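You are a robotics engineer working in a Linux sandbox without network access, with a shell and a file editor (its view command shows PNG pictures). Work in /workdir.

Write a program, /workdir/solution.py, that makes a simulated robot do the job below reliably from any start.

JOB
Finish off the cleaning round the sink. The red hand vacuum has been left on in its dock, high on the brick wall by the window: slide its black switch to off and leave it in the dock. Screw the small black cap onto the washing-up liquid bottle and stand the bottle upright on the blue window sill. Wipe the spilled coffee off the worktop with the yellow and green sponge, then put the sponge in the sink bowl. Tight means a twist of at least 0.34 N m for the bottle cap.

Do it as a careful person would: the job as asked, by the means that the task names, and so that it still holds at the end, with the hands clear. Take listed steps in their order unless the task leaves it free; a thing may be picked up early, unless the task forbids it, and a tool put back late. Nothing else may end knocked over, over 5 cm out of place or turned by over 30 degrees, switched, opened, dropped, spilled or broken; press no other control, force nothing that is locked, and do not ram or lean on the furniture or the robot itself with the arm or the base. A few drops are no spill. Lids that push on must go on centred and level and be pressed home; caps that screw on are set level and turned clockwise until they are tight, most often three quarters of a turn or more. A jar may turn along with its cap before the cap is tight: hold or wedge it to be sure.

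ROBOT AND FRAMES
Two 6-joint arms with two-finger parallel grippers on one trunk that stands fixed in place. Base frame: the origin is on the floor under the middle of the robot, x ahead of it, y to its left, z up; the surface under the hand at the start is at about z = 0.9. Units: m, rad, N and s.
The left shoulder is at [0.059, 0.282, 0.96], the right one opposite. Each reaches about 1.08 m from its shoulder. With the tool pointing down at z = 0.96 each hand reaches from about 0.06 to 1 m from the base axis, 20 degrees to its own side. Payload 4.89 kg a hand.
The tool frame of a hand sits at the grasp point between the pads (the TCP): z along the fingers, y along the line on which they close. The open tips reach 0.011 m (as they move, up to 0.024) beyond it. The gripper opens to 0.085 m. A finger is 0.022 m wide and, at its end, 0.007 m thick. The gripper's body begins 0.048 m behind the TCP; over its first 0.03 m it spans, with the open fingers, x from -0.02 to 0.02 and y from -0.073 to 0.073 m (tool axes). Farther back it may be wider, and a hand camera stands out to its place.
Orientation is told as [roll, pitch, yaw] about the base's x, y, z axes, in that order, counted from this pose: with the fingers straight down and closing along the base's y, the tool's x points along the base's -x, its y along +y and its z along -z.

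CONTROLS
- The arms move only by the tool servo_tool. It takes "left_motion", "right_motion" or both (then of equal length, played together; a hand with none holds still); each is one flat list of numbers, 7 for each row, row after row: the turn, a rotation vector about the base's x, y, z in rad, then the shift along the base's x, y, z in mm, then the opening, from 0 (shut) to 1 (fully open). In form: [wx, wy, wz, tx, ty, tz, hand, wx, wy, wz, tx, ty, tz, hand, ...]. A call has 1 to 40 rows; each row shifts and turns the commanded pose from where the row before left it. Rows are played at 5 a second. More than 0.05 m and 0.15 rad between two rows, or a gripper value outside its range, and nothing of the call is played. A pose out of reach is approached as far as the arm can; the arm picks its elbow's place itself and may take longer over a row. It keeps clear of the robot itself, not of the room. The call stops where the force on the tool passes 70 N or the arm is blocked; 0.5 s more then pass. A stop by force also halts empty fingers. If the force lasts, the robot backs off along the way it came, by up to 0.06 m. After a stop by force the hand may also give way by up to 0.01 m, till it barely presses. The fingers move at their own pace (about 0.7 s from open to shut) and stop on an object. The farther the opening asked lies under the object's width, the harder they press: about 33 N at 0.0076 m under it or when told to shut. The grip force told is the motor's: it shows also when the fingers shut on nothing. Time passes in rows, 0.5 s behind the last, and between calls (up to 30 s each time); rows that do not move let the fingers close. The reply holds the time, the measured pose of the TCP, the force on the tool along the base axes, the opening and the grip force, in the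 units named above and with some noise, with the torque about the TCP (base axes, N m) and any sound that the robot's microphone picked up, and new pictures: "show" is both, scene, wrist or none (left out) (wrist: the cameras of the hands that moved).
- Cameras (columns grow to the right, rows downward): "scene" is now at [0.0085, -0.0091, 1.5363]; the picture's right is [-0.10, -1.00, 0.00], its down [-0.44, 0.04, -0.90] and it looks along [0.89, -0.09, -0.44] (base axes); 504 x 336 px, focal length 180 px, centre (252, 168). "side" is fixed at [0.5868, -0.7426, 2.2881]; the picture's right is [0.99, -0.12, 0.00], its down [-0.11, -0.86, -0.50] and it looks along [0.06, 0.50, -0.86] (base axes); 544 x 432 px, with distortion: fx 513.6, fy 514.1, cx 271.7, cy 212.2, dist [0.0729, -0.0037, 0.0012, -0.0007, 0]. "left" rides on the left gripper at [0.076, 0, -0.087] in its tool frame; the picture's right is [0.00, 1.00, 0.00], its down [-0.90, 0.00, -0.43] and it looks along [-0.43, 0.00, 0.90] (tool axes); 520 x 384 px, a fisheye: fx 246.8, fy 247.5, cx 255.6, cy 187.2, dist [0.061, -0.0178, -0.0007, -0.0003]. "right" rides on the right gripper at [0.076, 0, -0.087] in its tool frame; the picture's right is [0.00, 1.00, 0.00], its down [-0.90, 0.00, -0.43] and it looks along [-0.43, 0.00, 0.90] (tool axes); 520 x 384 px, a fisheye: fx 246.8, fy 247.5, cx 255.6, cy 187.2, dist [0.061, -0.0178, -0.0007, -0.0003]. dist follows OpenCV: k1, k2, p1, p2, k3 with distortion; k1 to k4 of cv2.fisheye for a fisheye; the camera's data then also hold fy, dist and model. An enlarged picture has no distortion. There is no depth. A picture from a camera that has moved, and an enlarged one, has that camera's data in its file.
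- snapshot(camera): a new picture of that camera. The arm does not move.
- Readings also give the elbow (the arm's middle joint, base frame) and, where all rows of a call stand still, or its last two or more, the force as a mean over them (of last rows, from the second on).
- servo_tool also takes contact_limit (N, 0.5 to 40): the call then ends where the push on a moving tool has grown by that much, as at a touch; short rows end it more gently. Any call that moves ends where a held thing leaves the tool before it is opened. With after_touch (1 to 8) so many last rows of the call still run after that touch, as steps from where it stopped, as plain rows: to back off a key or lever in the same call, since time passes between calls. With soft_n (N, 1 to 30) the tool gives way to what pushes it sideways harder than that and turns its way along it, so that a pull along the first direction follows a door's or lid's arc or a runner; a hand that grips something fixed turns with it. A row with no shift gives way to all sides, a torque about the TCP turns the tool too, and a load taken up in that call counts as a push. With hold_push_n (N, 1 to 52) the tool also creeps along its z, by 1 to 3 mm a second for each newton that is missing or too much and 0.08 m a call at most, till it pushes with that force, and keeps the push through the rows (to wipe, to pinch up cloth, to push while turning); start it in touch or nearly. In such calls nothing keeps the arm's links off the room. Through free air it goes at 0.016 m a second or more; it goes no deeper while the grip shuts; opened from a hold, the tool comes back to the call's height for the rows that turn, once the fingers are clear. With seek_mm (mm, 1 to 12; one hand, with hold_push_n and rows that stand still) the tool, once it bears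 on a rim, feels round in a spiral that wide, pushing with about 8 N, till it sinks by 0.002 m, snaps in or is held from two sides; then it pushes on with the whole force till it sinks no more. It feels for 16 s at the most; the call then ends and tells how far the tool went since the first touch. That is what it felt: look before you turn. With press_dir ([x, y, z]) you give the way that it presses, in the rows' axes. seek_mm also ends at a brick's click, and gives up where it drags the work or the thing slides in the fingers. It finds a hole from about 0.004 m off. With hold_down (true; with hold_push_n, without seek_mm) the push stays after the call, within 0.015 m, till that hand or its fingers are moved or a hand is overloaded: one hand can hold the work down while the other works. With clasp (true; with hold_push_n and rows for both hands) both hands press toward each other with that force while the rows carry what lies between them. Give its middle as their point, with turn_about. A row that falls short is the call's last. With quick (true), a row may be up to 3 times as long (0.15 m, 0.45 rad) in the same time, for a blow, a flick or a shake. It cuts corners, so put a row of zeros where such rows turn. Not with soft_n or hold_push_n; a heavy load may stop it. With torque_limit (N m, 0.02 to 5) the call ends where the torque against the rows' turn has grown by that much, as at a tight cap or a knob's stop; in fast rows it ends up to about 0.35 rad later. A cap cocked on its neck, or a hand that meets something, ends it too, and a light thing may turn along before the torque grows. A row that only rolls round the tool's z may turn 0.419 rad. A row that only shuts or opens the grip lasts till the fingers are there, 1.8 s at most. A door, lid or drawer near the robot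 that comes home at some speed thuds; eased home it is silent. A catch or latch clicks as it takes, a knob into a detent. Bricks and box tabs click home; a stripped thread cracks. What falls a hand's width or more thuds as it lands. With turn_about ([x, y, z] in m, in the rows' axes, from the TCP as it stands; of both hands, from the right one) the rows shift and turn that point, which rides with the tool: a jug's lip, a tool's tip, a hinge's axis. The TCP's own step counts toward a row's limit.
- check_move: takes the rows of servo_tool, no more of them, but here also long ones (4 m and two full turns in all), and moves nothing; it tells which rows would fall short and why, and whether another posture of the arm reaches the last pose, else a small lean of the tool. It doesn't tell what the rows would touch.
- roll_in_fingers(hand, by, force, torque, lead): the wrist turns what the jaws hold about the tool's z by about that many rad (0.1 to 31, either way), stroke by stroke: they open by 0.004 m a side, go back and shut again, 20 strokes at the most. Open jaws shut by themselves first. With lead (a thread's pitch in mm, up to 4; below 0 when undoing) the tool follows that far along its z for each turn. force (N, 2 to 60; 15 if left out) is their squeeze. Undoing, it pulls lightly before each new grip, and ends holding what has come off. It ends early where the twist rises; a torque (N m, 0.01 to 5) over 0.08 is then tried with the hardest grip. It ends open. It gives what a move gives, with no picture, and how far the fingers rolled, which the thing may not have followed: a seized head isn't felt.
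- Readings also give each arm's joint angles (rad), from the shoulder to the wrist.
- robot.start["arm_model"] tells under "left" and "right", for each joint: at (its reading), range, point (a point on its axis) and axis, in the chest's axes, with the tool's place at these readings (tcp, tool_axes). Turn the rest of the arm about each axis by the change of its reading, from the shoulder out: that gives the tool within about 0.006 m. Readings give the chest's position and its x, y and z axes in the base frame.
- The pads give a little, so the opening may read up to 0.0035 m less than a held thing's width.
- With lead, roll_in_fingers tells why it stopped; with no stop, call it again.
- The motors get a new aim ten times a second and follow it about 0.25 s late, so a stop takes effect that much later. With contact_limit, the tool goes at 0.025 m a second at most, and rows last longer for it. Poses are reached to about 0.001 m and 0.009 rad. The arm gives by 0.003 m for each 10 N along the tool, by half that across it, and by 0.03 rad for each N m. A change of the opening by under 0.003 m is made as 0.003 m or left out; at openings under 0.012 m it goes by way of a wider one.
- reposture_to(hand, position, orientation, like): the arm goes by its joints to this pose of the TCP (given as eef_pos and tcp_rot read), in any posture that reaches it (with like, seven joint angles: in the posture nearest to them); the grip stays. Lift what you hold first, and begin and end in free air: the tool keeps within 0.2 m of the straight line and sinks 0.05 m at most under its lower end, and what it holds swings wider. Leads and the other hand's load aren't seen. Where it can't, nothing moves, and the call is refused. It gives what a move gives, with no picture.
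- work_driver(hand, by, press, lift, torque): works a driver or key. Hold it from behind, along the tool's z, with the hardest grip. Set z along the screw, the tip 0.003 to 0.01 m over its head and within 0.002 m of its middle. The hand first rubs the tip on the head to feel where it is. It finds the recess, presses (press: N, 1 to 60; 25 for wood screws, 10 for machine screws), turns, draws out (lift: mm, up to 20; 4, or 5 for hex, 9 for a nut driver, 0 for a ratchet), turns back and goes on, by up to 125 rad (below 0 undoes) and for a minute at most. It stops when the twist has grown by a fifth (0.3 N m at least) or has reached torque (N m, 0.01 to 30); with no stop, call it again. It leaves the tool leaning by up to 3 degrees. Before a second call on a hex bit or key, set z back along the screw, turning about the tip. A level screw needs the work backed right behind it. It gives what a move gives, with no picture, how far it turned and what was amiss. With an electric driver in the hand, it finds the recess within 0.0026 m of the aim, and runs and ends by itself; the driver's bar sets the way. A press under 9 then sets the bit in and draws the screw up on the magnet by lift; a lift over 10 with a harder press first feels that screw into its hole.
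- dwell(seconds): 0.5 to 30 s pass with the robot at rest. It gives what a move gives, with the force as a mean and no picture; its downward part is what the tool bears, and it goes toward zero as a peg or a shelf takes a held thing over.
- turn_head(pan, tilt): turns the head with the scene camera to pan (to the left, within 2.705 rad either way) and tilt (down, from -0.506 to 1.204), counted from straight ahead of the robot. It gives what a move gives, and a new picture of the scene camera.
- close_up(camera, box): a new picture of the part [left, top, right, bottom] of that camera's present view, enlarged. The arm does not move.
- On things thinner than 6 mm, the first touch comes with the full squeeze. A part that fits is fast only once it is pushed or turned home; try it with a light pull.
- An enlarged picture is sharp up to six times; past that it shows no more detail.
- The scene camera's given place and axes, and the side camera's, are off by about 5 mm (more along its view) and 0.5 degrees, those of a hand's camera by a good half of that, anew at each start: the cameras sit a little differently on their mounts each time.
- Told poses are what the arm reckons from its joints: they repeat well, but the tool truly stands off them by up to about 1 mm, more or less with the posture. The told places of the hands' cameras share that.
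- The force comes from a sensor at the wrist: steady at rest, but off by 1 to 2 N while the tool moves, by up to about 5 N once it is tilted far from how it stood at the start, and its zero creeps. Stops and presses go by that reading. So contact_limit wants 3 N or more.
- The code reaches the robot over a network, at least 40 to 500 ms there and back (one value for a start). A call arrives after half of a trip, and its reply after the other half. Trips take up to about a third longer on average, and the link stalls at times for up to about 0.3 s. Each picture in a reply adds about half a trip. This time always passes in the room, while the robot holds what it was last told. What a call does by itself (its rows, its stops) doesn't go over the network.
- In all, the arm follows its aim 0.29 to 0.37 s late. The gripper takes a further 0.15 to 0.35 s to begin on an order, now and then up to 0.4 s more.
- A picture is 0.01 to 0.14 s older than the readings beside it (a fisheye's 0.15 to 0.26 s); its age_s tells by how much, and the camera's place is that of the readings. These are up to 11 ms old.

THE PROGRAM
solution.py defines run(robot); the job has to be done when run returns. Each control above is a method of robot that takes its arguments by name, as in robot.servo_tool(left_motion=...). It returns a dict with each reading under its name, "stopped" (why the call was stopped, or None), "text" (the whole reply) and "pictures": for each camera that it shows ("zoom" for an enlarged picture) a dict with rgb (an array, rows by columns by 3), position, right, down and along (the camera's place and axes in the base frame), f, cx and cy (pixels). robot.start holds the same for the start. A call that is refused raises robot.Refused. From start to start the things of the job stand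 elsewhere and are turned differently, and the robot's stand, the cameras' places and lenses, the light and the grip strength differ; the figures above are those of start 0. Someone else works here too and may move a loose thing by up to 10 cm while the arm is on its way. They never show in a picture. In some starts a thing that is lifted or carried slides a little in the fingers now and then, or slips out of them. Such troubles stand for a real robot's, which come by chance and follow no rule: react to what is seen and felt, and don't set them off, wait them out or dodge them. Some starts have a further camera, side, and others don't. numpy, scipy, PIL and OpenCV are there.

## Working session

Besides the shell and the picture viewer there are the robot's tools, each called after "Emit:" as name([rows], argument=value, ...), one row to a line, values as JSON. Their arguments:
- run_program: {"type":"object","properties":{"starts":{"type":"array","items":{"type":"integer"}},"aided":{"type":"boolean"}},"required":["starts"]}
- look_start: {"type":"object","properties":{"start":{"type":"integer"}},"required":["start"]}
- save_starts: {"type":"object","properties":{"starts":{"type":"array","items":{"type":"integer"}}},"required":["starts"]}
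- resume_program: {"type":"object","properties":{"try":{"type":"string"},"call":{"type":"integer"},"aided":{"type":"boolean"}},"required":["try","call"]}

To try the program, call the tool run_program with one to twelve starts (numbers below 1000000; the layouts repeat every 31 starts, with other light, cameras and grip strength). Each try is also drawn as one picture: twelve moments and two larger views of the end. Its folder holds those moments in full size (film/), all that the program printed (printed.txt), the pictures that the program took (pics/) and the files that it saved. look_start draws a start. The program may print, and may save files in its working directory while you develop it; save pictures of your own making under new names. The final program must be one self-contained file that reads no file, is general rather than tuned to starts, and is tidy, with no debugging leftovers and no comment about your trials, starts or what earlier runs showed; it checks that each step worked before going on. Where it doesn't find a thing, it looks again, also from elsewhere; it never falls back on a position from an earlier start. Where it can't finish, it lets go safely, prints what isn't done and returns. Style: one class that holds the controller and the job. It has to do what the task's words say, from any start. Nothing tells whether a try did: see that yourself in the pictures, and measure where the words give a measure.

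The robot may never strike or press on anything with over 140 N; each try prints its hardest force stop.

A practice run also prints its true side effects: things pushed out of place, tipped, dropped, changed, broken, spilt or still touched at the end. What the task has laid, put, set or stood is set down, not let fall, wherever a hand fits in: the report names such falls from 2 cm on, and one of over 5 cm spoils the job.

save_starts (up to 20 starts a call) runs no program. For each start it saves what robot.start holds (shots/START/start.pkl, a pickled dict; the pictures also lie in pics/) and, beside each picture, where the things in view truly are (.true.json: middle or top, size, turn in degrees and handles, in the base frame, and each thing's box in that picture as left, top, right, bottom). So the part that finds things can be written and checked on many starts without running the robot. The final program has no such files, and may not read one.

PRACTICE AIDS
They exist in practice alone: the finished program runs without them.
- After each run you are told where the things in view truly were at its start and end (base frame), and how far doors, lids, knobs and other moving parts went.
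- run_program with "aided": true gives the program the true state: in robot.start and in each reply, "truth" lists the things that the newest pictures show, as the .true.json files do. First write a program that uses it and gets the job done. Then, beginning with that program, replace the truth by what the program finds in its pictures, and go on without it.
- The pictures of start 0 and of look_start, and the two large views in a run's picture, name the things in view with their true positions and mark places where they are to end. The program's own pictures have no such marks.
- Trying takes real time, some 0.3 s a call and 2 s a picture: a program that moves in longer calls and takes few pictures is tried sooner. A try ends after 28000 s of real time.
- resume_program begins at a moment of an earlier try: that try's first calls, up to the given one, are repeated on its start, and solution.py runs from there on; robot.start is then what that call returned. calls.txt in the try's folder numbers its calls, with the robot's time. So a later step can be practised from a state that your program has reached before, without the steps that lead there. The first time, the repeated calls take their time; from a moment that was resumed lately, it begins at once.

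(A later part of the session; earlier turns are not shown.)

Emit:
run_program(starts=[3,5,6,7,8,9], aided=true)

```text
start 3: the program ran to its end; ended at 220 s after 143 calls; force stops 0; side effects: none; picture: runs/010_start3/film.png
truly, at the start (base frame, m): vacuum switch middle [0.809, -0.492, 1.683], slid to 0.009 (shut 0.0, open 0.009); washing-up liquid bottle middle [0.625, 0.288, 0.985], turned 24.0 degrees; window sill top [0.974, 0.0, 0.93], turned -90.0 degrees; sponge middle [0.763, -0.46, 0.916]; sink bowl top [0.631, -0.171, 0.74], turned -90.0 degrees; bottle cap middle [0.53, 0.29, 0.907], turned -90.0 degrees; roll of freezer bags middle [0.743, 0.503, 1.255], turned -90.0 degrees; roll of bin bags middle [0.743, 0.552, 1.257], turned -90.0 degrees; ice cube bag box middle [0.742, 0.552, 1.295], turned 0.0 degrees; tap spout middle [0.762, -0.017, 1.148], turned to 0.0 degrees (shut -15.0, open 95.0); washing soda box middle [0.685, 0.634, 1.298], turned -90.0 degrees; waste knob middle [0.468, 0.029, 0.908], turned to -0.0 degrees (shut 0.0, open 70.0); tap lever middle [0.784, -0.057, 1.012], turned to 0.0 degrees (shut 0.0, open 30.0); soap pump middle [0.896, 0.446, 1.134], slid to -0.0 (shut 0.0, open 0.013); pack of sponge cloths middle [0.747, 0.561, 1.483], turned -90.0 degrees; right stop valve middle [0.845, 0.534, 1.064], turned to 360.0 degrees (shut 0.0, open 360.0)
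truly, at the end (base frame, m): vacuum switch middle [0.809, -0.492, 1.674], slid to -0.0 (shut 0.0, open 0.009); washing-up liquid bottle middle [0.973, 0.21, 1.018], turned 0.0 degrees; window sill top [0.974, 0.0, 0.93], turned -90.0 degrees; sponge middle [0.6, -0.22, 0.756]; sink bowl top [0.631, -0.171, 0.74], turned -90.0 degrees; tap lever middle [0.784, -0.057, 1.012], turned to 0.0 degrees (shut 0.0, open 30.0); tap temperature collar middle [0.784, -0.04, 0.963], turned to -0.0 degrees (shut -30.0, open 45.0); tap spout middle [0.762, -0.017, 1.148], turned to 0.0 degrees (shut -15.0, open 95.0); waste pin middle [0.631, -0.171, 0.734], slid to -0.0 (shut 0.0, open 0.011); waste knob middle [0.468, 0.029, 0.908], turned to -0.0 degrees (shut 0.0, open 70.0); sink plug middle [0.531, -0.086, 0.752], turned -90.0 degrees; roll of freezer bags middle [0.743, 0.503, 1.255], turned -90.0 degrees; roll of bin bags middle [0.743, 0.552, 1.257], turned -90.0 degrees; ice cube bag box middle [0.742, 0.552, 1.295], turned 0.0 degrees; slatted wooden block middle [0.903, -0.483, 1.031], turned -91.0 degrees; washing soda box middle [0.685, 0.634, 1.298], turned -90.0 degrees
truly, parts that move: vacuum switch slides from 0 (shut) to 9 (open) mm: 9 at the start, -0 to 9 on the way, -0 at the end; tap spout turns from -15 (shut) to 95 (open) degrees: 0 at the start, 0 to 0 on the way, 0 at the end; waste knob turns from 0 (shut) to 70 (open) degrees: -0 at the start, -0 to -0 on the way, -0 at the end; tap lever turns from 0 (shut) to 30 (open) degrees: 0 at the start, 0 to 0 on the way, 0 at the end; soap pump slides from 0 (shut) to 13 (open) mm: -0 at the start, -0 to -0 on the way, -0 at the end; right stop valve turns from 0 (shut) to 360 (open) degrees: 360 at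 the start, 360 to 360 on the way, 360 at the end; tap temperature collar turns from -30 (shut) to 45 (open) degrees: -0 at the start, -0 to -0 on the way, -0 at the end; waste pin slides from 0 (shut) to 11 (open) mm: -0 at the start, -0 to -0 on the way, -0 at the end
12 STOP
      ["stopped in row 30 (left hand): the force on the tool changed by as much as was asked; the commanded pose now lies on the row's line, as far along as the tool got"]
   0.5 0.02 1.0874   1.0 0.03 1.087   1.5 0.02 1.0867   2.0 0.02 1.0863   2.5 0.00 1.086   3.0 0.03 1.0856   3.2 0.01 1.0854   3.4 0.02 1.0853   3.6 0.02 1.0852   3.8 0.00 1.0851   4.0 0.01 1.085   4.2 0.02 1.0849   4.4 0.27 1.0848   4.6 0.53 1.0847
#88 t=124.7 tight in hand mm [ 0.  0. 18.] c [0.621, 0.139, 1.067] yaw -163.0 tilt 0 w 0.0281 g 39.9
#89 t=127.0 jaw left p [0.6206, 0.1391, 1.0847] F [-0.9, 0.0, -0.1] T [-0.01, -0.11, 0.0] w 0.0593 g 0.0 q6 -2.07 
#92 t=134.9 jaw right p [0.6162, 0.1367, 0.9854] F [0.6, -2.6, -1.7] T [0.26, -0.18, 0.37] w 0.0851 g 0.2 q6 0.112 
#95 t=140.1 capped washing-up liquid bottle [0.621, 0.139, 0.985] 25.0 0
#98 t=145.5 carry_pre washing-up liquid bottle [0.621, 0.139, 0.985] 25.0 0
#100 t=150.4 jaw left p [0.6146, 0.1355, 0.9795] F [-0.4, -2.3, -0.4] T [0.23, -0.1, 0.15] w 0.0414 g 39.0 q6 0.635 
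#102 t=151.6 carry_lift in hand mm [-9.  0.  3.] c [0.621, 0.139, 1.001] yaw 25.0 tilt 0 w 0.0414 g 39.5
#104 t=154.2 carry_1 in hand mm [-8. -0.  4.] c [0.728, 0.21, 1.003] yaw 0.0 tilt 1 w 0.0414 g 39.2
#107 t=157.6 carry_2 in hand mm [-9. -0.  3.] c [0.867, 0.21, 1.035] yaw 0.0 tilt 0 w 0.0414 g 39.7
#109 t=159.7 carry_3 in hand mm [-9. -0.  4.] c [0.973, 0.21, 1.036] yaw 0.0 tilt 0 w 0.0414 g 39.4
#111 t=164.8 jaw left p [0.9652, 0.2099, 1.0116] F [-1.5, -2.2, -0.3] T [0.23, -0.11, 0.21] w 0.0851 g 0.2 q6 0.056 
#113 t=166.8 sill washing-up liquid bottle [0.973, 0.21, 1.018] 0.0 0
#116 t=171.8 hover sponge [0.763, -0.46, 0.916] None None
#122 t=182.6 jaw right p [0.7633, -0.4603, 0.9321] F [-0.6, 0.5, 7.9] T [-0.03, -0.14, 0.0] w 0.0289 g 14.9 q6 -1.251 
#124 t=184.2 sp_lift in hand mm [-0.  0. 23.] c [0.763, -0.46, 0.936] yaw None tilt None w 0.0281 g 12.7
#126 t=187.0 sp_moved in hand mm [ 0.  1. 22.] c [0.596, -0.467, 0.927] yaw None tilt None w 0.0281 g 13.2
#133 t=204.8 sp_wiped in hand mm [-1.  0. 17.] c [0.448, -0.537, 0.916] yaw None tilt None w 0.0285 g 14.7
#136 t=207.8 sp_check in hand mm [-0. -0. 23.] c [0.587, -0.501, 1.028] yaw None tilt None w 0.0281 g 13.5
#139 t=213.1 sp_sink in hand mm [-0.  0. 23.] c [0.601, -0.22, 0.767] yaw None tilt None w 0.0281 g 13.2
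#141 t=216.9 jaw right p [0.6005, -0.2198, 0.7794] F [-0.2, 0.4, -0.4] T [-0.02, -0.02, 0.0] w 0.0764 g 0.1 q6 0.126 
#143 t=219.3 end sponge [0.6, -0.22, 0.756] None None

start 5: the program ran to its end; ended at 227 s after 144 calls; force stops 0; side effects: none; picture: runs/010_start5/film.png
truly, at the start (base frame, m): vacuum switch middle [0.809, -0.442, 1.683], slid to 0.009 (shut 0.0, open 0.009); washing-up liquid bottle middle [0.605, 0.272, 0.985], turned -49.0 degrees; window sill top [0.974, 0.05, 0.93], turned -90.0 degrees; sponge middle [0.715, -0.455, 0.916]; sink bowl top [0.631, -0.121, 0.74], turned -90.0 degrees; bottle cap middle [0.53, 0.34, 0.907], turned -90.0 degrees; roll of freezer bags middle [0.743, 0.553, 1.255], turned -90.0 degrees; tap spout middle [0.762, 0.033, 1.148], turned to 0.0 degrees (shut -15.0, open 95.0); waste knob middle [0.468, 0.079, 0.908], turned to -0.0 degrees (shut 0.0, open 70.0); roll of bin bags middle [0.743, 0.602, 1.257], turned -90.0 degrees; ice cube bag box middle [0.742, 0.602, 1.295], turned 0.0 degrees; washing soda box middle [0.685, 0.684, 1.298], turned -90.0 degrees; tap lever middle [0.784, -0.007, 1.012], turned to 0.0 degrees (shut 0.0, open 30.0); soap pump middle [0.896, 0.496, 1.134], slid to -0.0 (shut 0.0, open 0.013)
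truly, at the end (base frame, m): vacuum switch middle [0.811, -0.442, 1.674], slid to -0.0 (shut 0.0, open 0.009); washing-up liquid bottle middle [0.973, 0.261, 1.018], turned 0.0 degrees; window sill top [0.974, 0.05, 0.93], turned -90.0 degrees; sponge middle [0.599, -0.17, 0.756]; sink bowl top [0.631, -0.121, 0.74], turned -90.0 degrees; tap lever middle [0.784, -0.007, 1.012], turned to 0.0 degrees (shut 0.0, open 30.0); tap temperature collar middle [0.784, 0.01, 0.963], turned to -0.0 degrees (shut -30.0, open 45.0); tap spout middle [0.762, 0.033, 1.148], turned to 0.0 degrees (shut -15.0, open 95.0); waste pin middle [0.631, -0.121, 0.734], slid to -0.0 (shut 0.0, open 0.011); waste knob middle [0.468, 0.079, 0.908], turned to -0.0 degrees (shut 0.0, open 70.0); sink plug middle [0.531, -0.036, 0.752], turned -90.0 degrees; slatted wooden block middle [0.903, -0.433, 1.031], turned -91.0 degrees
truly, parts that move: vacuum switch slides from 0 (shut) to 9 (open) mm: 9 at the start, -0 to 9 on the way, -0 at the end; tap spout turns from -15 (shut) to 95 (open) degrees: 0 at the start, 0 to 0 on the way, 0 at the end; waste knob turns from 0 (shut) to 70 (open) degrees: -0 at the start, -0 to -0 on the way, -0 at the end; tap lever turns from 0 (shut) to 30 (open) degrees: 0 at the start, 0 to 0 on the way, 0 at the end; soap pump slides from 0 (shut) to 13 (open) mm: -0 at the start, -0 to -0 on the way, -0 at the end; tap temperature collar turns from -30 (shut) to 45 (open) degrees: -0 at the start, -0 to -0 on the way, -0 at the end; right stop valve turns from 0 (shut) to 360 (open) degrees: 360 at the start, 360 to 360 on the way, 360 at the end; waste pin slides from 0 (shut) to 11 (open) mm: -0 at the start, -0 to -0 on the way, -0 at the end
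TOP
      ["stopped in row 31 (left hand): the force on the tool changed by as much as was asked; the commanded pose now lies on the row's line, as far along as the tool got"]
   0.5 0.01 1.0871   1.0 0.01 1.0869   1.5 0.04 1.0866   2.0 0.02 1.0861   2.5 0.02 1.0857   3.0 0.03 1.0856   3.2 0.04 1.0855   3.4 0.04 1.0853   3.6 0.03 1.0852   3.8 0.03 1.0851   4.0 0.04 1.0851   4.2 0.02 1.085   4.4 0.27 1.0849   4.6 0.54 1.0848
#89 t=132.8 tight in hand mm [-0. -0. 18.] c [0.621, 0.189, 1.067] yaw -163.0 tilt 0 w 0.0281 g 43.8
#90 t=135.0 jaw left p [0.6215, 0.1892, 1.0848] F [-0.3, -0.4, -0.4] T [0.06, -0.04, 0.01] w 0.06 g 0.1 q6 -2.149 
#93 t=142.8 jaw right p [0.6159, 0.1866, 0.9855] F [-3.2, -2.7, -1.5] T [0.14, -0.41, 0.14] w 0.0852 g 0.1 q6 0.134 
#96 t=148.4 capped washing-up liquid bottle [0.621, 0.189, 0.985] 25.0 0
#99 t=154.1 carry_pre washing-up liquid bottle [0.621, 0.189, 0.985] 25.0 0
#101 t=159.0 jaw left p [0.6145, 0.1862, 0.9804] F [0.8, -0.7, -1.2] T [0.1, -0.14, 0.13] w 0.0415 g 42.9 q6 0.546 
#103 t=160.2 carry_lift in hand mm [ 4.  0. 12.] c [0.621, 0.189, 0.986] yaw 25.0 tilt 0 w 0.0415 g 39.8
#105 t=162.9 carry_1 in hand mm [ 5. -0. 12.] c [0.728, 0.26, 0.987] yaw 0.0 tilt 1 w 0.0415 g 43.5
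#108 t=166.4 carry_2 in hand mm [ 5.  0. 11.] c [0.867, 0.26, 1.019] yaw 0.0 tilt 0 w 0.0415 g 43.4
#110 t=168.6 carry_3 in hand mm [ 5. -0. 11.] c [0.973, 0.26, 1.02] yaw 0.0 tilt 1 w 0.0415 g 43.7
#112 t=172.2 jaw left p [0.9654, 0.2601, 1.0281] F [-0.3, -0.2, -1.3] T [-0.03, -0.22, 0.03] w 0.0852 g 0.0 q6 0.017 
#114 t=174.2 sill washing-up liquid bottle [0.973, 0.261, 1.018] 0.0 0
#117 t=179.5 hover sponge [0.715, -0.455, 0.916] None None
#123 t=190.0 jaw right p [0.7162, -0.4554, 0.9322] F [-1.1, 0.0, 7.9] T [0.04, -0.06, -0.01] w 0.0293 g 15.4 q6 -0.358 
#125 t=191.6 sp_lift in hand mm [ 0. -0. 23.] c [0.715, -0.455, 0.936] yaw None tilt None w 0.0283 g 12.8
#127 t=193.5 sp_moved in hand mm [ 0.  0. 23.] c [0.597, -0.417, 0.926] yaw None tilt None w 0.0283 g 12.5
#134 t=211.4 sp_wiped in hand mm [-1.  1. 17.] c [0.449, -0.487, 0.916] yaw None tilt None w 0.0288 g 14.7
#137 t=214.4 sp_check in hand mm [ 1.  0. 24.] c [0.587, -0.451, 1.026] yaw None tilt None w 0.0283 g 13.5
#140 t=220.1 sp_sink in hand mm [-0.  0. 23.] c [0.6, -0.17, 0.766] yaw None tilt None w 0.0283 g 12.2
#142 t=224.2 jaw right p [0.6001, -0.17, 0.7791] F [-0.6, -0.5, 0.3] T [0.08, -0.09, 0.02] w 0.0773 g 0.1 q6 0.201 
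#144 t=226.6 end sponge [0.599, -0.17, 0.756] None None

start 6: the program ran to its end; ended at 230 s after 143 calls; force stops 0; side effects: none; picture: runs/010_start6/film.png
truly, at the start (base frame, m): vacuum switch middle [0.809, -0.492, 1.683], slid to 0.009 (shut 0.0, open 0.009); washing-up liquid bottle middle [0.698, 0.232, 0.985], turned 46.0 degrees; window sill top [0.974, 0.0, 0.93], turned -90.0 degrees; sponge middle [0.713, -0.439, 0.917]; sink bowl top [0.631, -0.171, 0.74], turned -90.0 degrees; bottle cap middle [0.53, 0.29, 0.907], turned -90.0 degrees; roll of freezer bags middle [0.743, 0.503, 1.255], turned -90.0 degrees; roll of bin bags middle [0.743, 0.552, 1.257], turned -90.0 degrees; ice cube bag box middle [0.742, 0.552, 1.295], turned 0.0 degrees; tap spout middle [0.762, -0.017, 1.148], turned to 0.0 degrees (shut -15.0, open 95.0); washing soda box middle [0.685, 0.634, 1.298], turned -90.0 degrees; waste knob middle [0.468, 0.029, 0.908], turned to -0.0 degrees (shut 0.0, open 70.0); tap lever middle [0.784, -0.057, 1.012], turned to 0.0 degrees (shut 0.0, open 30.0); soap pump middle [0.896, 0.446, 1.134], slid to -0.0 (shut 0.0, open 0.013); pack of sponge cloths middle [0.747, 0.561, 1.483], turned -90.0 degrees; right stop valve middle [0.845, 0.534, 1.064], turned to 360.0 degrees (shut 0.0, open 360.0)
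truly, at the end (base frame, m): vacuum switch middle [0.809, -0.492, 1.674], slid to 0.0001 (shut 0.0, open 0.009); washing-up liquid bottle middle [0.974, 0.211, 1.018], turned 0.0 degrees; window sill top [0.974, 0.0, 0.93], turned -90.0 degrees; sponge middle [0.601, -0.219, 0.756]; sink bowl top [0.631, -0.171, 0.74], turned -90.0 degrees; tap lever middle [0.784, -0.057, 1.012], turned to 0.0 degrees (shut 0.0, open 30.0); tap temperature collar middle [0.784, -0.04, 0.963], turned to -0.0 degrees (shut -30.0, open 45.0); tap spout middle [0.762, -0.017, 1.148], turned to 0.0 degrees (shut -15.0, open 95.0); waste knob middle [0.468, 0.029, 0.908], turned to -0.0 degrees (shut 0.0, open 70.0); sink plug middle [0.531, -0.086, 0.752], turned -90.0 degrees; roll of freezer bags middle [0.743, 0.503, 1.255], turned -90.0 degrees; roll of bin bags middle [0.743, 0.552, 1.257], turned -90.0 degrees; ice cube bag box middle [0.742, 0.552, 1.295], turned 0.0 degrees; slatted wooden block middle [0.903, -0.483, 1.031], turned -91.0 degrees; washing soda box middle [0.685, 0.634, 1.298], turned -90.0 degrees; soap pump middle [0.896, 0.446, 1.134], slid to -0.0 (shut 0.0, open 0.013)
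truly, parts that move: vacuum switch slides from 0 (shut) to 9 (open) mm: 9 at the start, 0.1 to 9 on the way, 0.1 at the end; tap spout turns from -15 (shut) to 95 (open) degrees: 0 at the start, 0 to 0 on the way, 0 at the end; waste knob turns from 0 (shut) to 70 (open) degrees: -0 at the start, -0 to -0 on the way, -0 at the end; tap lever turns from 0 (shut) to 30 (open) degrees: 0 at the start, 0 to 0 on the way, 0 at the end; soap pump slides from 0 (shut) to 13 (open) mm: -0 at the start, -0 to -0 on the way, -0 at the end; right stop valve turns from 0 (shut) to 360 (open) degrees: 360 at the start, 360 to 360 on the way, 360 at the end; tap temperature collar turns from -30 (shut) to 45 (open) degrees: -0 at the start, -0 to -0 on the way, -0 at the end; waste pin slides from 0 (shut) to 11 (open) mm: -0 at the start, -0 to -0 on the way, -0 at the end
4 q6 2.512 STOP
      ["stopped in row 37 (left hand): the force on the tool changed by as much as was asked; the commanded pose now lies on the row's line, as far along as the tool got"]
   0.5 0.02 1.0823   1.0 0.02 1.0819   1.5 0.03 1.0816   2.0 0.02 1.0816   2.5 0.03 1.0812   3.0 0.03 1.0807   3.2 0.02 1.0806   3.4 0.03 1.0804   3.6 0.03 1.0803   3.8 0.02 1.0802   4.0 0.03 1.0801   4.2 0.03 1.08   4.4 0.27 1.0799   4.6 0.55 1.0797
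#88 t=130.4 tight in hand mm [ 1. -0. 13.] c [0.622, 0.141, 1.067] yaw -159.0 tilt 0 w 0.0279 g 32.0
#89 t=132.6 jaw left p [0.6218, 0.14, 1.0798] F [-0.3, 0.0, 0.6] T [0.0, -0.03, 0.03] w 0.06 g 0.2 q6 -2.068 
#92 t=140.9 jaw right p [0.6165, 0.1386, 0.9852] F [-1.0, 4.6, -7.6] T [0.2, -0.94, -0.55] w 0.0852 g 0.0 q6 0.108 
#95 t=146.4 capped washing-up liquid bottle [0.621, 0.141, 0.985] 26.0 0
#98 t=152.1 carry_pre washing-up liquid bottle [0.621, 0.141, 0.985] 26.0 0
#100 t=157.0 jaw left p [0.6147, 0.1386, 0.9802] F [-2.1, 1.3, 2.1] T [-0.24, -0.01, -0.27] w 0.0417 g 31.6 q6 0.653 
#102 t=158.2 carry_lift in hand mm [-8.  0.  3.] c [0.621, 0.142, 1.0] yaw 26.0 tilt 0 w 0.0417 g 31.5
#104 t=161.2 carry_1 in hand mm [-7.  1.  4.] c [0.726, 0.21, 1.002] yaw 0.0 tilt 0 w 0.0417 g 31.5
#107 t=165.0 carry_2 in hand mm [-8.  1.  4.] c [0.867, 0.211, 1.034] yaw 0.0 tilt 0 w 0.0417 g 31.1
#109 t=167.4 carry_3 in hand mm [-8.  1.  4.] c [0.974, 0.211, 1.035] yaw 0.0 tilt 0 w 0.0417 g 31.2
#111 t=172.7 jaw left p [0.967, 0.2105, 1.0131] F [-1.3, 1.5, 2.2] T [-0.19, 0.13, -0.2] w 0.0852 g 0.0 q6 0.051 
#113 t=174.8 sill washing-up liquid bottle [0.974, 0.211, 1.018] 0.0 0
#116 t=180.0 hover sponge [0.713, -0.439, 0.917] None None
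#122 t=190.5 jaw right p [0.7135, -0.4392, 0.9325] F [0.9, -0.7, 5.7] T [0.1, 0.05, -0.01] w 0.0291 g 15.1 q6 -1.122 
#124 t=192.2 sp_lift in hand mm [-0.  0. 22.] c [0.713, -0.439, 0.937] yaw None tilt None w 0.0285 g 13.5
#126 t=194.9 sp_moved in hand mm [-0. -0. 23.] c [0.598, -0.467, 0.927] yaw None tilt None w 0.0285 g 12.7
#133 t=213.5 sp_wiped in hand mm [-0.  0. 15.] c [0.448, -0.537, 0.916] yaw None tilt None w 0.0288 g 14.7
#136 t=216.7 sp_check in hand mm [ 0. -0. 22.] c [0.587, -0.501, 1.028] yaw None tilt None w 0.0285 g 12.9
#139 t=222.5 sp_sink in hand mm [-0. -0. 23.] c [0.6, -0.22, 0.768] yaw None tilt None w 0.0285 g 13.2
#141 t=226.7 jaw right p [0.6002, -0.2199, 0.776] F [0.5, 0.0, 0.3] T [0.02, 0.08, 0.0] w 0.0765 g 0.1 q6 0.129 
#143 t=229.2 end sponge [0.601, -0.219, 0.756] None None

start 7: the program ran to its end; ended at 253 s after 144 calls; force stops 0; side effects: none; picture: runs/010_start7/film.png
truly, at the start (base frame, m): vacuum switch middle [0.809, -0.442, 1.683], slid to 0.009 (shut 0.0, open 0.009); washing-up liquid bottle middle [0.647, 0.372, 0.985], turned -115.0 degrees; window sill top [0.974, 0.05, 0.93], turned -90.0 degrees; sponge middle [0.716, -0.492, 0.916]; sink bowl top [0.631, -0.121, 0.74], turned -90.0 degrees; roll of sandwich bags middle [0.718, 0.518, 1.242], turned -90.0 degrees; bottle cap middle [0.53, 0.34, 0.907], turned -90.0 degrees; roll of freezer bags middle [0.743, 0.553, 1.255], turned -90.0 degrees; tap spout middle [0.762, 0.033, 1.148], turned to 0.0 degrees (shut -15.0, open 95.0); waste knob middle [0.468, 0.079, 0.908], turned to -0.0 degrees (shut 0.0, open 70.0); roll of bin bags middle [0.743, 0.602, 1.257], turned -90.0 degrees; ice cube bag box middle [0.742, 0.602,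 1.295], turned 0.0 degrees; washing soda box middle [0.685, 0.684, 1.298], turned -90.0 degrees; tap lever middle [0.784, -0.007, 1.012], turned to 0.0 degrees (shut 0.0, open 30.0); soap pump middle [0.896, 0.496, 1.134], slid to -0.0 (shut 0.0, open 0.013)
truly, at the end (base frame, m): vacuum switch middle [0.809, -0.442, 1.674], slid to 0.0 (shut 0.0, open 0.009); washing-up liquid bottle middle [0.974, 0.259, 1.018], turned 179.0 degrees; window sill top [0.974, 0.05, 0.93], turned -90.0 degrees; sponge middle [0.6, -0.17, 0.756]; sink bowl top [0.631, -0.121, 0.74], turned -90.0 degrees; tap lever middle [0.784, -0.007, 1.012], turned to 0.0 degrees (shut 0.0, open 30.0); tap temperature collar middle [0.784, 0.01, 0.963], turned to -0.0 degrees (shut -30.0, open 45.0); tap spout middle [0.762, 0.033, 1.148], turned to 0.0 degrees (shut -15.0, open 95.0); waste pin middle [0.631, -0.121, 0.734], slid to -0.0 (shut 0.0, open 0.011); waste knob middle [0.468, 0.079, 0.908], turned to -0.0 degrees (shut 0.0, open 70.0); sink plug middle [0.531, -0.036, 0.752], turned -90.0 degrees; roll of sandwich bags middle [0.718, 0.518, 1.242], turned -90.0 degrees; roll of freezer bags middle [0.743, 0.553, 1.255], turned -90.0 degrees; slatted wooden block middle [0.903, -0.433, 1.031], turned -91.0 degrees; roll of bin bags middle [0.743, 0.602, 1.257], turned -90.0 degrees; ice cube bag box middle [0.742, 0.602, 1.295], turned 0.0 degrees
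truly, parts that move: vacuum switch slides from 0 (shut) to 9 (open) mm: 9 at the start, 0 to 9 on the way, 0 at the end; tap spout turns from -15 (shut) to 95 (open) degrees: 0 at the start, 0 to 0 on the way, 0 at the end; waste knob turns from 0 (shut) to 70 (open) degrees: -0 at the start, -0 to -0 on the way, -0 at the end; tap lever turns from 0 (shut) to 30 (open) degrees: 0 at the start, 0 to 0 on the way, 0 at the end; soap pump slides from 0 (shut) to 13 (open) mm: -0 at the start, -0 to -0 on the way, -0 at the end; tap temperature collar turns from -30 (shut) to 45 (open) degrees: -0 at the start, -0 to -0 on the way, -0 at the end; right stop valve turns from 0 (shut) to 360 (open) degrees: 360 at the start, 360 to 360 on the way, 360 at the end; left stop valve turns from 0 (shut) to 360 (open) degrees: 360 at the start, 360 to 360 on the way, 360 at the end
(left hand): the force on the tool changed by as much as was asked; the commanded pose now lies on the row's line, as far along as the tool got"]
   0.5 0.02 1.0878   1.0 0.02 1.0879   1.5 0.04 1.0876   2.0 0.03 1.0871   2.5 0.03 1.0867   3.0 0.01 1.0864   3.2 0.02 1.0862   3.4 0.01 1.0861   3.6 0.03 1.086   3.8 0.02 1.0858   4.0 0.01 1.0857   4.2 0.02 1.0856   4.4 0.27 1.0855   4.6 0.50 1.0854   4.8 0.61 1.0853
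#89 t=144.3 tight in hand mm [-1.  1. 18.] c [0.621, 0.19, 1.067] yaw -170.0 tilt 0 w 0.0281 g 37.7
#90 t=147.0 jaw left p [0.621, 0.191, 1.0853] F [0.0, -0.4, 0.6] T [0.05, -0.02, 0.0] w 0.06 g 0.0 q6 -2.344 
#93 t=155.6 jaw right p [0.6158, 0.1886, 0.9855] F [1.0, -0.1, 0.9] T [-0.01, 0.13, -0.02] w 0.0848 g 0.0 q6 0.138 
#96 t=161.4 capped washing-up liquid bottle [0.621, 0.191, 0.985] -155.0 0
#99 t=167.4 carry_pre washing-up liquid bottle [0.621, 0.191, 0.985] -155.0 0
#101 t=172.6 jaw left p [0.6143, 0.1876, 0.9802] F [-2.6, -0.1, -1.0] T [0.1, -0.32, -0.08] w 0.0416 g 37.6 q6 0.548 
#103 t=173.9 carry_lift in hand mm [-8. -1.  3.] c [0.621, 0.19, 1.0] yaw -156.0 tilt 0 w 0.0416 g 37.3
#105 t=177.0 carry_1 in hand mm [-8. -2.  4.] c [0.728, 0.259, 1.002] yaw 179.0 tilt 0 w 0.0416 g 37.6
#108 t=181.1 carry_2 in hand mm [-8. -2.  5.] c [0.868, 0.257, 1.035] yaw 179.0 tilt 1 w 0.0416 g 37.1
#110 t=183.7 carry_3 in hand mm [-8. -2.  4.] c [0.974, 0.259, 1.035] yaw 179.0 tilt 1 w 0.0416 g 37.4
#112 t=189.3 jaw left p [0.9661, 0.2602, 1.0127] F [-3.1, -1.1, -1.9] T [0.13, -0.48, 0.21] w 0.0853 g 0.1 q6 0.017 
#114 t=191.4 sill washing-up liquid bottle [0.974, 0.259, 1.018] 179.0 0
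#117 t=197.1 hover sponge [0.716, -0.492, 0.916] None None
#123 t=211.4 jaw right p [0.7171, -0.4925, 0.9322] F [-0.3, 0.1, 8.0] T [-0.02, -0.01, -0.02] w 0.0284 g 16.1 q6 0.916 
#125 t=213.1 sp_lift in hand mm [ 1. -0. 23.] c [0.716, -0.492, 0.936] yaw None tilt None w 0.0276 g 13.6
#127 t=216.9 sp_moved in hand mm [ 0. -0. 23.] c [0.597, -0.418, 0.927] yaw None tilt None w 0.0276 g 13.3
#134 t=235.9 sp_wiped in hand mm [-1.  0. 17.] c [0.449, -0.488, 0.916] yaw None tilt None w 0.0281 g 15.3
#137 t=239.6 sp_check in hand mm [ 1.  0. 23.] c [0.587, -0.452, 1.027] yaw None tilt None w 0.0276 g 13.1
#140 t=245.7 sp_sink in hand mm [ 0. -1. 23.] c [0.599, -0.171, 0.766] yaw None tilt None w 0.0276 g 13.3
#142 t=250.0 jaw right p [0.5998, -0.1705, 0.778] F [-0.2, 0.0, 0.3] T [-0.02, -0.06, -0.02] w 0.0768 g 0.1 q6 0.208 
#144 t=252.6 end sponge [0.6, -0.17, 0.756] None None

start 8: the program ran to its end; ended at 250 s after 144 calls; force stops 0; side effects: none; picture: runs/010_start8/film.png
truly, at the start (base frame, m): vacuum switch middle [0.809, -0.442, 1.683], slid to 0.009 (shut 0.0, open 0.009); washing-up liquid bottle middle [0.548, 0.131, 0.985], turned 95.0 degrees; window sill top [0.974, 0.05, 0.93], turned -90.0 degrees; sponge middle [0.709, -0.433, 0.916]; sink bowl top [0.631, -0.121, 0.74], turned -90.0 degrees; bottle cap middle [0.53, 0.34, 0.907], turned -90.0 degrees; roll of freezer bags middle [0.743, 0.553, 1.255], turned -90.0 degrees; tap spout middle [0.762, 0.033, 1.148], turned to 0.0 degrees (shut -15.0, open 95.0); waste knob middle [0.468, 0.079, 0.908], turned to -0.0 degrees (shut 0.0, open 70.0); roll of bin bags middle [0.743, 0.602, 1.257], turned -90.0 degrees; ice cube bag box middle [0.742, 0.602, 1.295], turned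 0.0 degrees; washing soda box middle [0.685, 0.684, 1.298], turned -90.0 degrees; tap lever middle [0.784, -0.007, 1.012], turned to 0.0 degrees (shut 0.0, open 30.0); soap pump middle [0.896, 0.496, 1.134], slid to -0.0 (shut 0.0, open 0.013)
truly, at the end (base frame, m): vacuum switch middle [0.808, -0.442, 1.674], slid to 0.0 (shut 0.0, open 0.009); washing-up liquid bottle middle [0.973, 0.26, 1.018], turned -2.0 degrees; window sill top [0.974, 0.05, 0.93], turned -90.0 degrees; sponge middle [0.6, -0.17, 0.756]; sink bowl top [0.631, -0.121, 0.74], turned -90.0 degrees; tap lever middle [0.784, -0.007, 1.012], turned to 0.0 degrees (shut 0.0, open 30.0); tap temperature collar middle [0.784, 0.01, 0.963], turned to -0.0 degrees (shut -30.0, open 45.0); tap spout middle [0.762, 0.033, 1.148], turned to 0.0 degrees (shut -15.0, open 95.0); waste knob middle [0.468, 0.079, 0.908], turned to -0.0 degrees (shut 0.0, open 70.0); sink plug middle [0.531, -0.036, 0.752], turned -90.0 degrees; slatted wooden block middle [0.903, -0.433, 1.031], turned -91.0 degrees; ice cube bag box middle [0.742, 0.602, 1.295], turned 0.0 degrees
truly, parts that move: vacuum switch slides from 0 (shut) to 9 (open) mm: 9 at the start, -0 to 9 on the way, 0 at the end; tap spout turns from -15 (shut) to 95 (open) degrees: 0 at the start, 0 to 0 on the way, 0 at the end; waste knob turns from 0 (shut) to 70 (open) degrees: -0 at the start, -0 to -0 on the way, -0 at the end; tap lever turns from 0 (shut) to 30 (open) degrees: 0 at the start, 0 to 0 on the way, 0 at the end; soap pump slides from 0 (shut) to 13 (open) mm: -0 at the start, -0 to -0 on the way, -0 at the end; tap temperature collar turns from -30 (shut) to 45 (open) degrees: -0 at the start, -0 to -0 on the way, -0 at the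 end; waste pin slides from 0 (shut) to 11 (open) mm: -0 at the start, -0 to -0 on the way, -0 at the end; right stop valve turns from 0 (shut) to 360 (open) degrees: 360 at the start, 360 to 360 on the way, 360 at the end
.6 q6 2.44 STOP
      ["stopped in row 32 (left hand): the force on the tool changed by as much as was asked; the commanded pose now lies on the row's line, as far along as the tool got"]
   0.5 0.04 1.0855   1.0 0.04 1.0852   1.5 0.04 1.0849   2.0 0.04 1.0847   2.5 0.05 1.0843   3.0 0.03 1.0839   3.2 0.06 1.0838   3.4 0.03 1.0837   3.6 0.04 1.0835   3.8 0.04 1.0834   4.0 0.05 1.0832   4.2 0.05 1.0831   4.4 0.28 1.0829   4.6 0.56 1.0828
#89 t=146.9 tight in hand mm [ 0. -0. 16.] c [0.619, 0.188, 1.067] yaw -160.0 tilt 0 w 0.0281 g 43.8
#90 t=149.6 jaw left p [0.6192, 0.1877, 1.0829] F [0.0, 0.3, 0.6] T [-0.05, 0.0, 0.01] w 0.0601 g 0.0 q6 -2.145 
#93 t=158.2 jaw right p [0.6138, 0.1864, 0.9845] F [0.1, -3.4, -0.2] T [0.12, 0.01, 0.41] w 0.0846 g 0.1 q6 0.141 
#96 t=164.4 capped washing-up liquid bottle [0.619, 0.188, 0.985] 22.0 0
#99 t=170.1 carry_pre washing-up liquid bottle [0.619, 0.188, 0.985] 22.0 0
#101 t=175.6 jaw left p [0.6131, 0.1851, 0.98] F [3.2, -1.5, 1.0] T [0.05, 0.34, 0.27] w 0.0417 g 42.8 q6 0.494 
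#103 t=177.0 carry_lift in hand mm [ 4.  0. 12.] c [0.62, 0.188, 0.986] yaw 20.0 tilt 0 w 0.0417 g 27.1
#105 t=179.8 carry_1 in hand mm [ 5.  0. 12.] c [0.729, 0.261, 0.986] yaw -3.0 tilt 0 w 0.0417 g 42.8
#108 t=183.8 carry_2 in hand mm [ 5. -0. 11.] c [0.867, 0.26, 1.02] yaw -2.0 tilt 1 w 0.0417 g 43.1
#110 t=186.4 carry_3 in hand mm [ 5.  0. 11.] c [0.973, 0.259, 1.02] yaw -2.0 tilt 0 w 0.0417 g 43.5
#112 t=190.3 jaw left p [0.9654, 0.2589, 1.0281] F [4.3, -1.6, 1.2] T [0.16, 0.48, 0.16] w 0.085 g 0.0 q6 0.017 
#114 t=192.4 sill washing-up liquid bottle [0.973, 0.26, 1.018] -2.0 0
#117 t=198.1 hover sponge [0.709, -0.433, 0.916] None None
#123 t=209.5 jaw right p [0.7089, -0.4328, 0.9326] F [0.8, -0.5, 7.8] T [0.01, 0.1, 0.0] w 0.0281 g 16.0 q6 -0.962 
#125 t=211.2 sp_lift in hand mm [-0.  0. 24.] c [0.709, -0.433, 0.935] yaw None tilt None w 0.0273 g 13.7
#127 t=214.1 sp_moved in hand mm [-1.  0. 24.] c [0.598, -0.417, 0.925] yaw None tilt None w 0.0273 g 13.7
#134 t=233.0 sp_wiped in hand mm [-2.  0. 18.] c [0.45, -0.487, 0.916] yaw None tilt None w 0.0277 g 15.2
#137 t=236.7 sp_check in hand mm [-0.  0. 24.] c [0.588, -0.452, 1.027] yaw None tilt None w 0.0273 g 12.9
#140 t=242.7 sp_sink in hand mm [-1. -0. 24.] c [0.601, -0.17, 0.766] yaw None tilt None w 0.0273 g 13.2
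#142 t=247.0 jaw right p [0.6004, -0.1697, 0.7788] F [0.9, -0.1, -0.2] T [0.02, 0.13, 0.01] w 0.0764 g 0.0 q6 0.202 
#144 t=249.5 end sponge [0.6, -0.17, 0.756] None None

start 9: the program ran to its end; ended at 246 s after 145 calls; force stops 0; side effects: none; picture: runs/010_start9/film.png
truly, at the start (base frame, m): vacuum switch middle [0.809, -0.442, 1.683], slid to 0.009 (shut 0.0, open 0.009); washing-up liquid bottle middle [0.502, 0.283, 0.985], turned 18.0 degrees; window sill top [0.974, 0.05, 0.93], turned -90.0 degrees; sponge middle [0.634, -0.499, 0.916]; sink bowl top [0.631, -0.121, 0.74], turned -90.0 degrees; bottle cap middle [0.53, 0.34, 0.907], turned -90.0 degrees; roll of freezer bags middle [0.743, 0.553, 1.255], turned -90.0 degrees; tap spout middle [0.762, 0.033, 1.148], turned to 0.0 degrees (shut -15.0, open 95.0); waste knob middle [0.468, 0.079, 0.908], turned to -0.0 degrees (shut 0.0, open 70.0); roll of bin bags middle [0.743, 0.602, 1.257], turned -90.0 degrees; ice cube bag box middle [0.742, 0.602, 1.295], turned 0.0 degrees; washing soda box middle [0.685, 0.684, 1.298], turned -90.0 degrees; tap lever middle [0.784, -0.007, 1.012], turned to 0.0 degrees (shut 0.0, open 30.0); soap pump middle [0.896, 0.496, 1.134], slid to -0.0 (shut 0.0, open 0.013)
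truly, at the end (base frame, m): vacuum switch middle [0.807, -0.442, 1.674], slid to -0.0 (shut 0.0, open 0.009); washing-up liquid bottle middle [0.973, 0.26, 1.018], turned 1.0 degrees; window sill top [0.974, 0.05, 0.93], turned -90.0 degrees; sponge middle [0.6, -0.171, 0.756]; sink bowl top [0.631, -0.121, 0.74], turned -90.0 degrees; tap lever middle [0.784, -0.007, 1.012], turned to 0.0 degrees (shut 0.0, open 30.0); tap temperature collar middle [0.784, 0.01, 0.963], turned to -0.0 degrees (shut -30.0, open 45.0); tap spout middle [0.762, 0.033, 1.148], turned to 0.0 degrees (shut -15.0, open 95.0); waste pin middle [0.631, -0.121, 0.734], slid to -0.0 (shut 0.0, open 0.011); waste knob middle [0.468, 0.079, 0.908], turned to -0.0 degrees (shut 0.0, open 70.0); sink plug middle [0.531, -0.036, 0.752], turned -90.0 degrees; slatted wooden block middle [0.903, -0.433, 1.031], turned -91.0 degrees; roll of bin bags middle [0.743, 0.602, 1.257], turned -90.0 degrees
truly, parts that move: vacuum switch slides from 0 (shut) to 9 (open) mm: 9 at the start, -0 to 9 on the way, -0 at the end; tap spout turns from -15 (shut) to 95 (open) degrees: 0 at the start, 0 to 0 on the way, 0 at the end; waste knob turns from 0 (shut) to 70 (open) degrees: -0 at the start, -0 to -0 on the way, -0 at the end; tap lever turns from 0 (shut) to 30 (open) degrees: 0 at the start, 0 to 0 on the way, 0 at the end; soap pump slides from 0 (shut) to 13 (open) mm: -0 at the start, -0 to -0 on the way, -0 at the end; tap temperature collar turns from -30 (shut) to 45 (open) degrees: -0 at the start, -0 to -0 on the way, -0 at the end; waste pin slides from 0 (shut) to 11 (open) mm: -0 at the start, -0 to -0 on the way, -0 at the end; right stop valve turns from 0 (shut) to 360 (open) degrees: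 360 at the start, 360 to 360 on the way, 360 at the end
     ["stopped in row 30 (left hand): the force on the tool changed by as much as was asked; the commanded pose now lies on the row's line, as far along as the tool got"]
   0.5 0.00 1.0875   1.0 0.02 1.0874   1.5 0.00 1.0871   2.0 0.01 1.0868   2.5 0.01 1.0865   3.0 0.01 1.0861   3.2 0.00 1.0859   3.4 0.02 1.0858   3.6 -0.02 1.0857   3.8 0.03 1.0856   4.0 0.02 1.0855   4.2 0.02 1.0854   4.4 0.26 1.0853   4.6 0.48 1.0851   4.8 0.58 1.085
#90 t=140.5 tight in hand mm [ 1.  0. 18.] c [0.62, 0.192, 1.067] yaw -169.0 tilt 0 w 0.0281 g 32.5
#91 t=143.3 jaw left p [0.6193, 0.1919, 1.085] F [-0.5, -0.4, 0.0] T [0.06, -0.08, 0.0] w 0.0592 g 0.1 q6 -2.349 
#94 t=151.9 jaw right p [0.614, 0.1898, 0.9841] F [-0.9, 1.2, 1.7] T [-0.07, 0.16, -0.1] w 0.0852 g 0.1 q6 0.14 
#97 t=157.8 capped washing-up liquid bottle [0.619, 0.192, 0.985] 25.0 0
#100 t=163.7 carry_pre washing-up liquid bottle [0.619, 0.192, 0.985] 25.0 0
#102 t=169.3 jaw left p [0.613, 0.1893, 0.9806] F [-0.1, -2.7, 1.7] T [0.1, 0.05, 0.34] w 0.0415 g 32.7 q6 0.543 
#104 t=170.7 carry_lift in hand mm [-8.  0.  3.] c [0.619, 0.193, 1.0] yaw 25.0 tilt 0 w 0.0415 g 32.6
#106 t=173.6 carry_1 in hand mm [-8. -0.  3.] c [0.727, 0.26, 1.002] yaw 1.0 tilt 1 w 0.0415 g 32.4
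#109 t=177.6 carry_2 in hand mm [-7.  0.  3.] c [0.867, 0.26, 1.035] yaw 1.0 tilt 0 w 0.0415 g 32.5
#111 t=180.2 carry_3 in hand mm [-7.  0.  4.] c [0.973, 0.26, 1.035] yaw 1.0 tilt 0 w 0.0415 g 32.2
#113 t=185.6 jaw left p [0.9663, 0.2591, 1.0131] F [-0.6, -2.0, 0.6] T [0.08, 0.01, 0.31] w 0.0852 g 0.1 q6 0.017 
#115 t=187.7 sill washing-up liquid bottle [0.973, 0.26, 1.018] 1.0 0
#118 t=193.4 hover sponge [0.634, -0.499, 0.916] None None
#124 t=204.4 jaw right p [0.6348, -0.4996, 0.9322] F [-0.5, -0.1, 8.1] T [0.1, 0.04, 0.02] w 0.0295 g 14.6 q6 0.606 
#126 t=206.2 sp_lift in hand mm [-0.  0. 23.] c [0.634, -0.499, 0.936] yaw None tilt None w 0.0288 g 12.7
#128 t=209.4 sp_moved in hand mm [ 0.  0. 23.] c [0.597, -0.417, 0.927] yaw None tilt None w 0.0288 g 13.2
#135 t=228.6 sp_wiped in hand mm [-1. -0. 17.] c [0.449, -0.488, 0.916] yaw None tilt None w 0.0293 g 14.1
#138 t=232.0 sp_check in hand mm [-0. -0. 23.] c [0.588, -0.452, 1.028] yaw None tilt None w 0.0288 g 12.6
#141 t=238.0 sp_sink in hand mm [ 0. -0. 23.] c [0.6, -0.17, 0.767] yaw None tilt None w 0.0288 g 12.4
#143 t=242.5 jaw right p [0.6004, -0.1701, 0.7783] F [-0.4, -0.5, 0.6] T [0.09, -0.05, 0.02] w 0.0768 g 0.1 q6 0.206 
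#145 t=245.1 end sponge [0.6, -0.171, 0.756] None None
```

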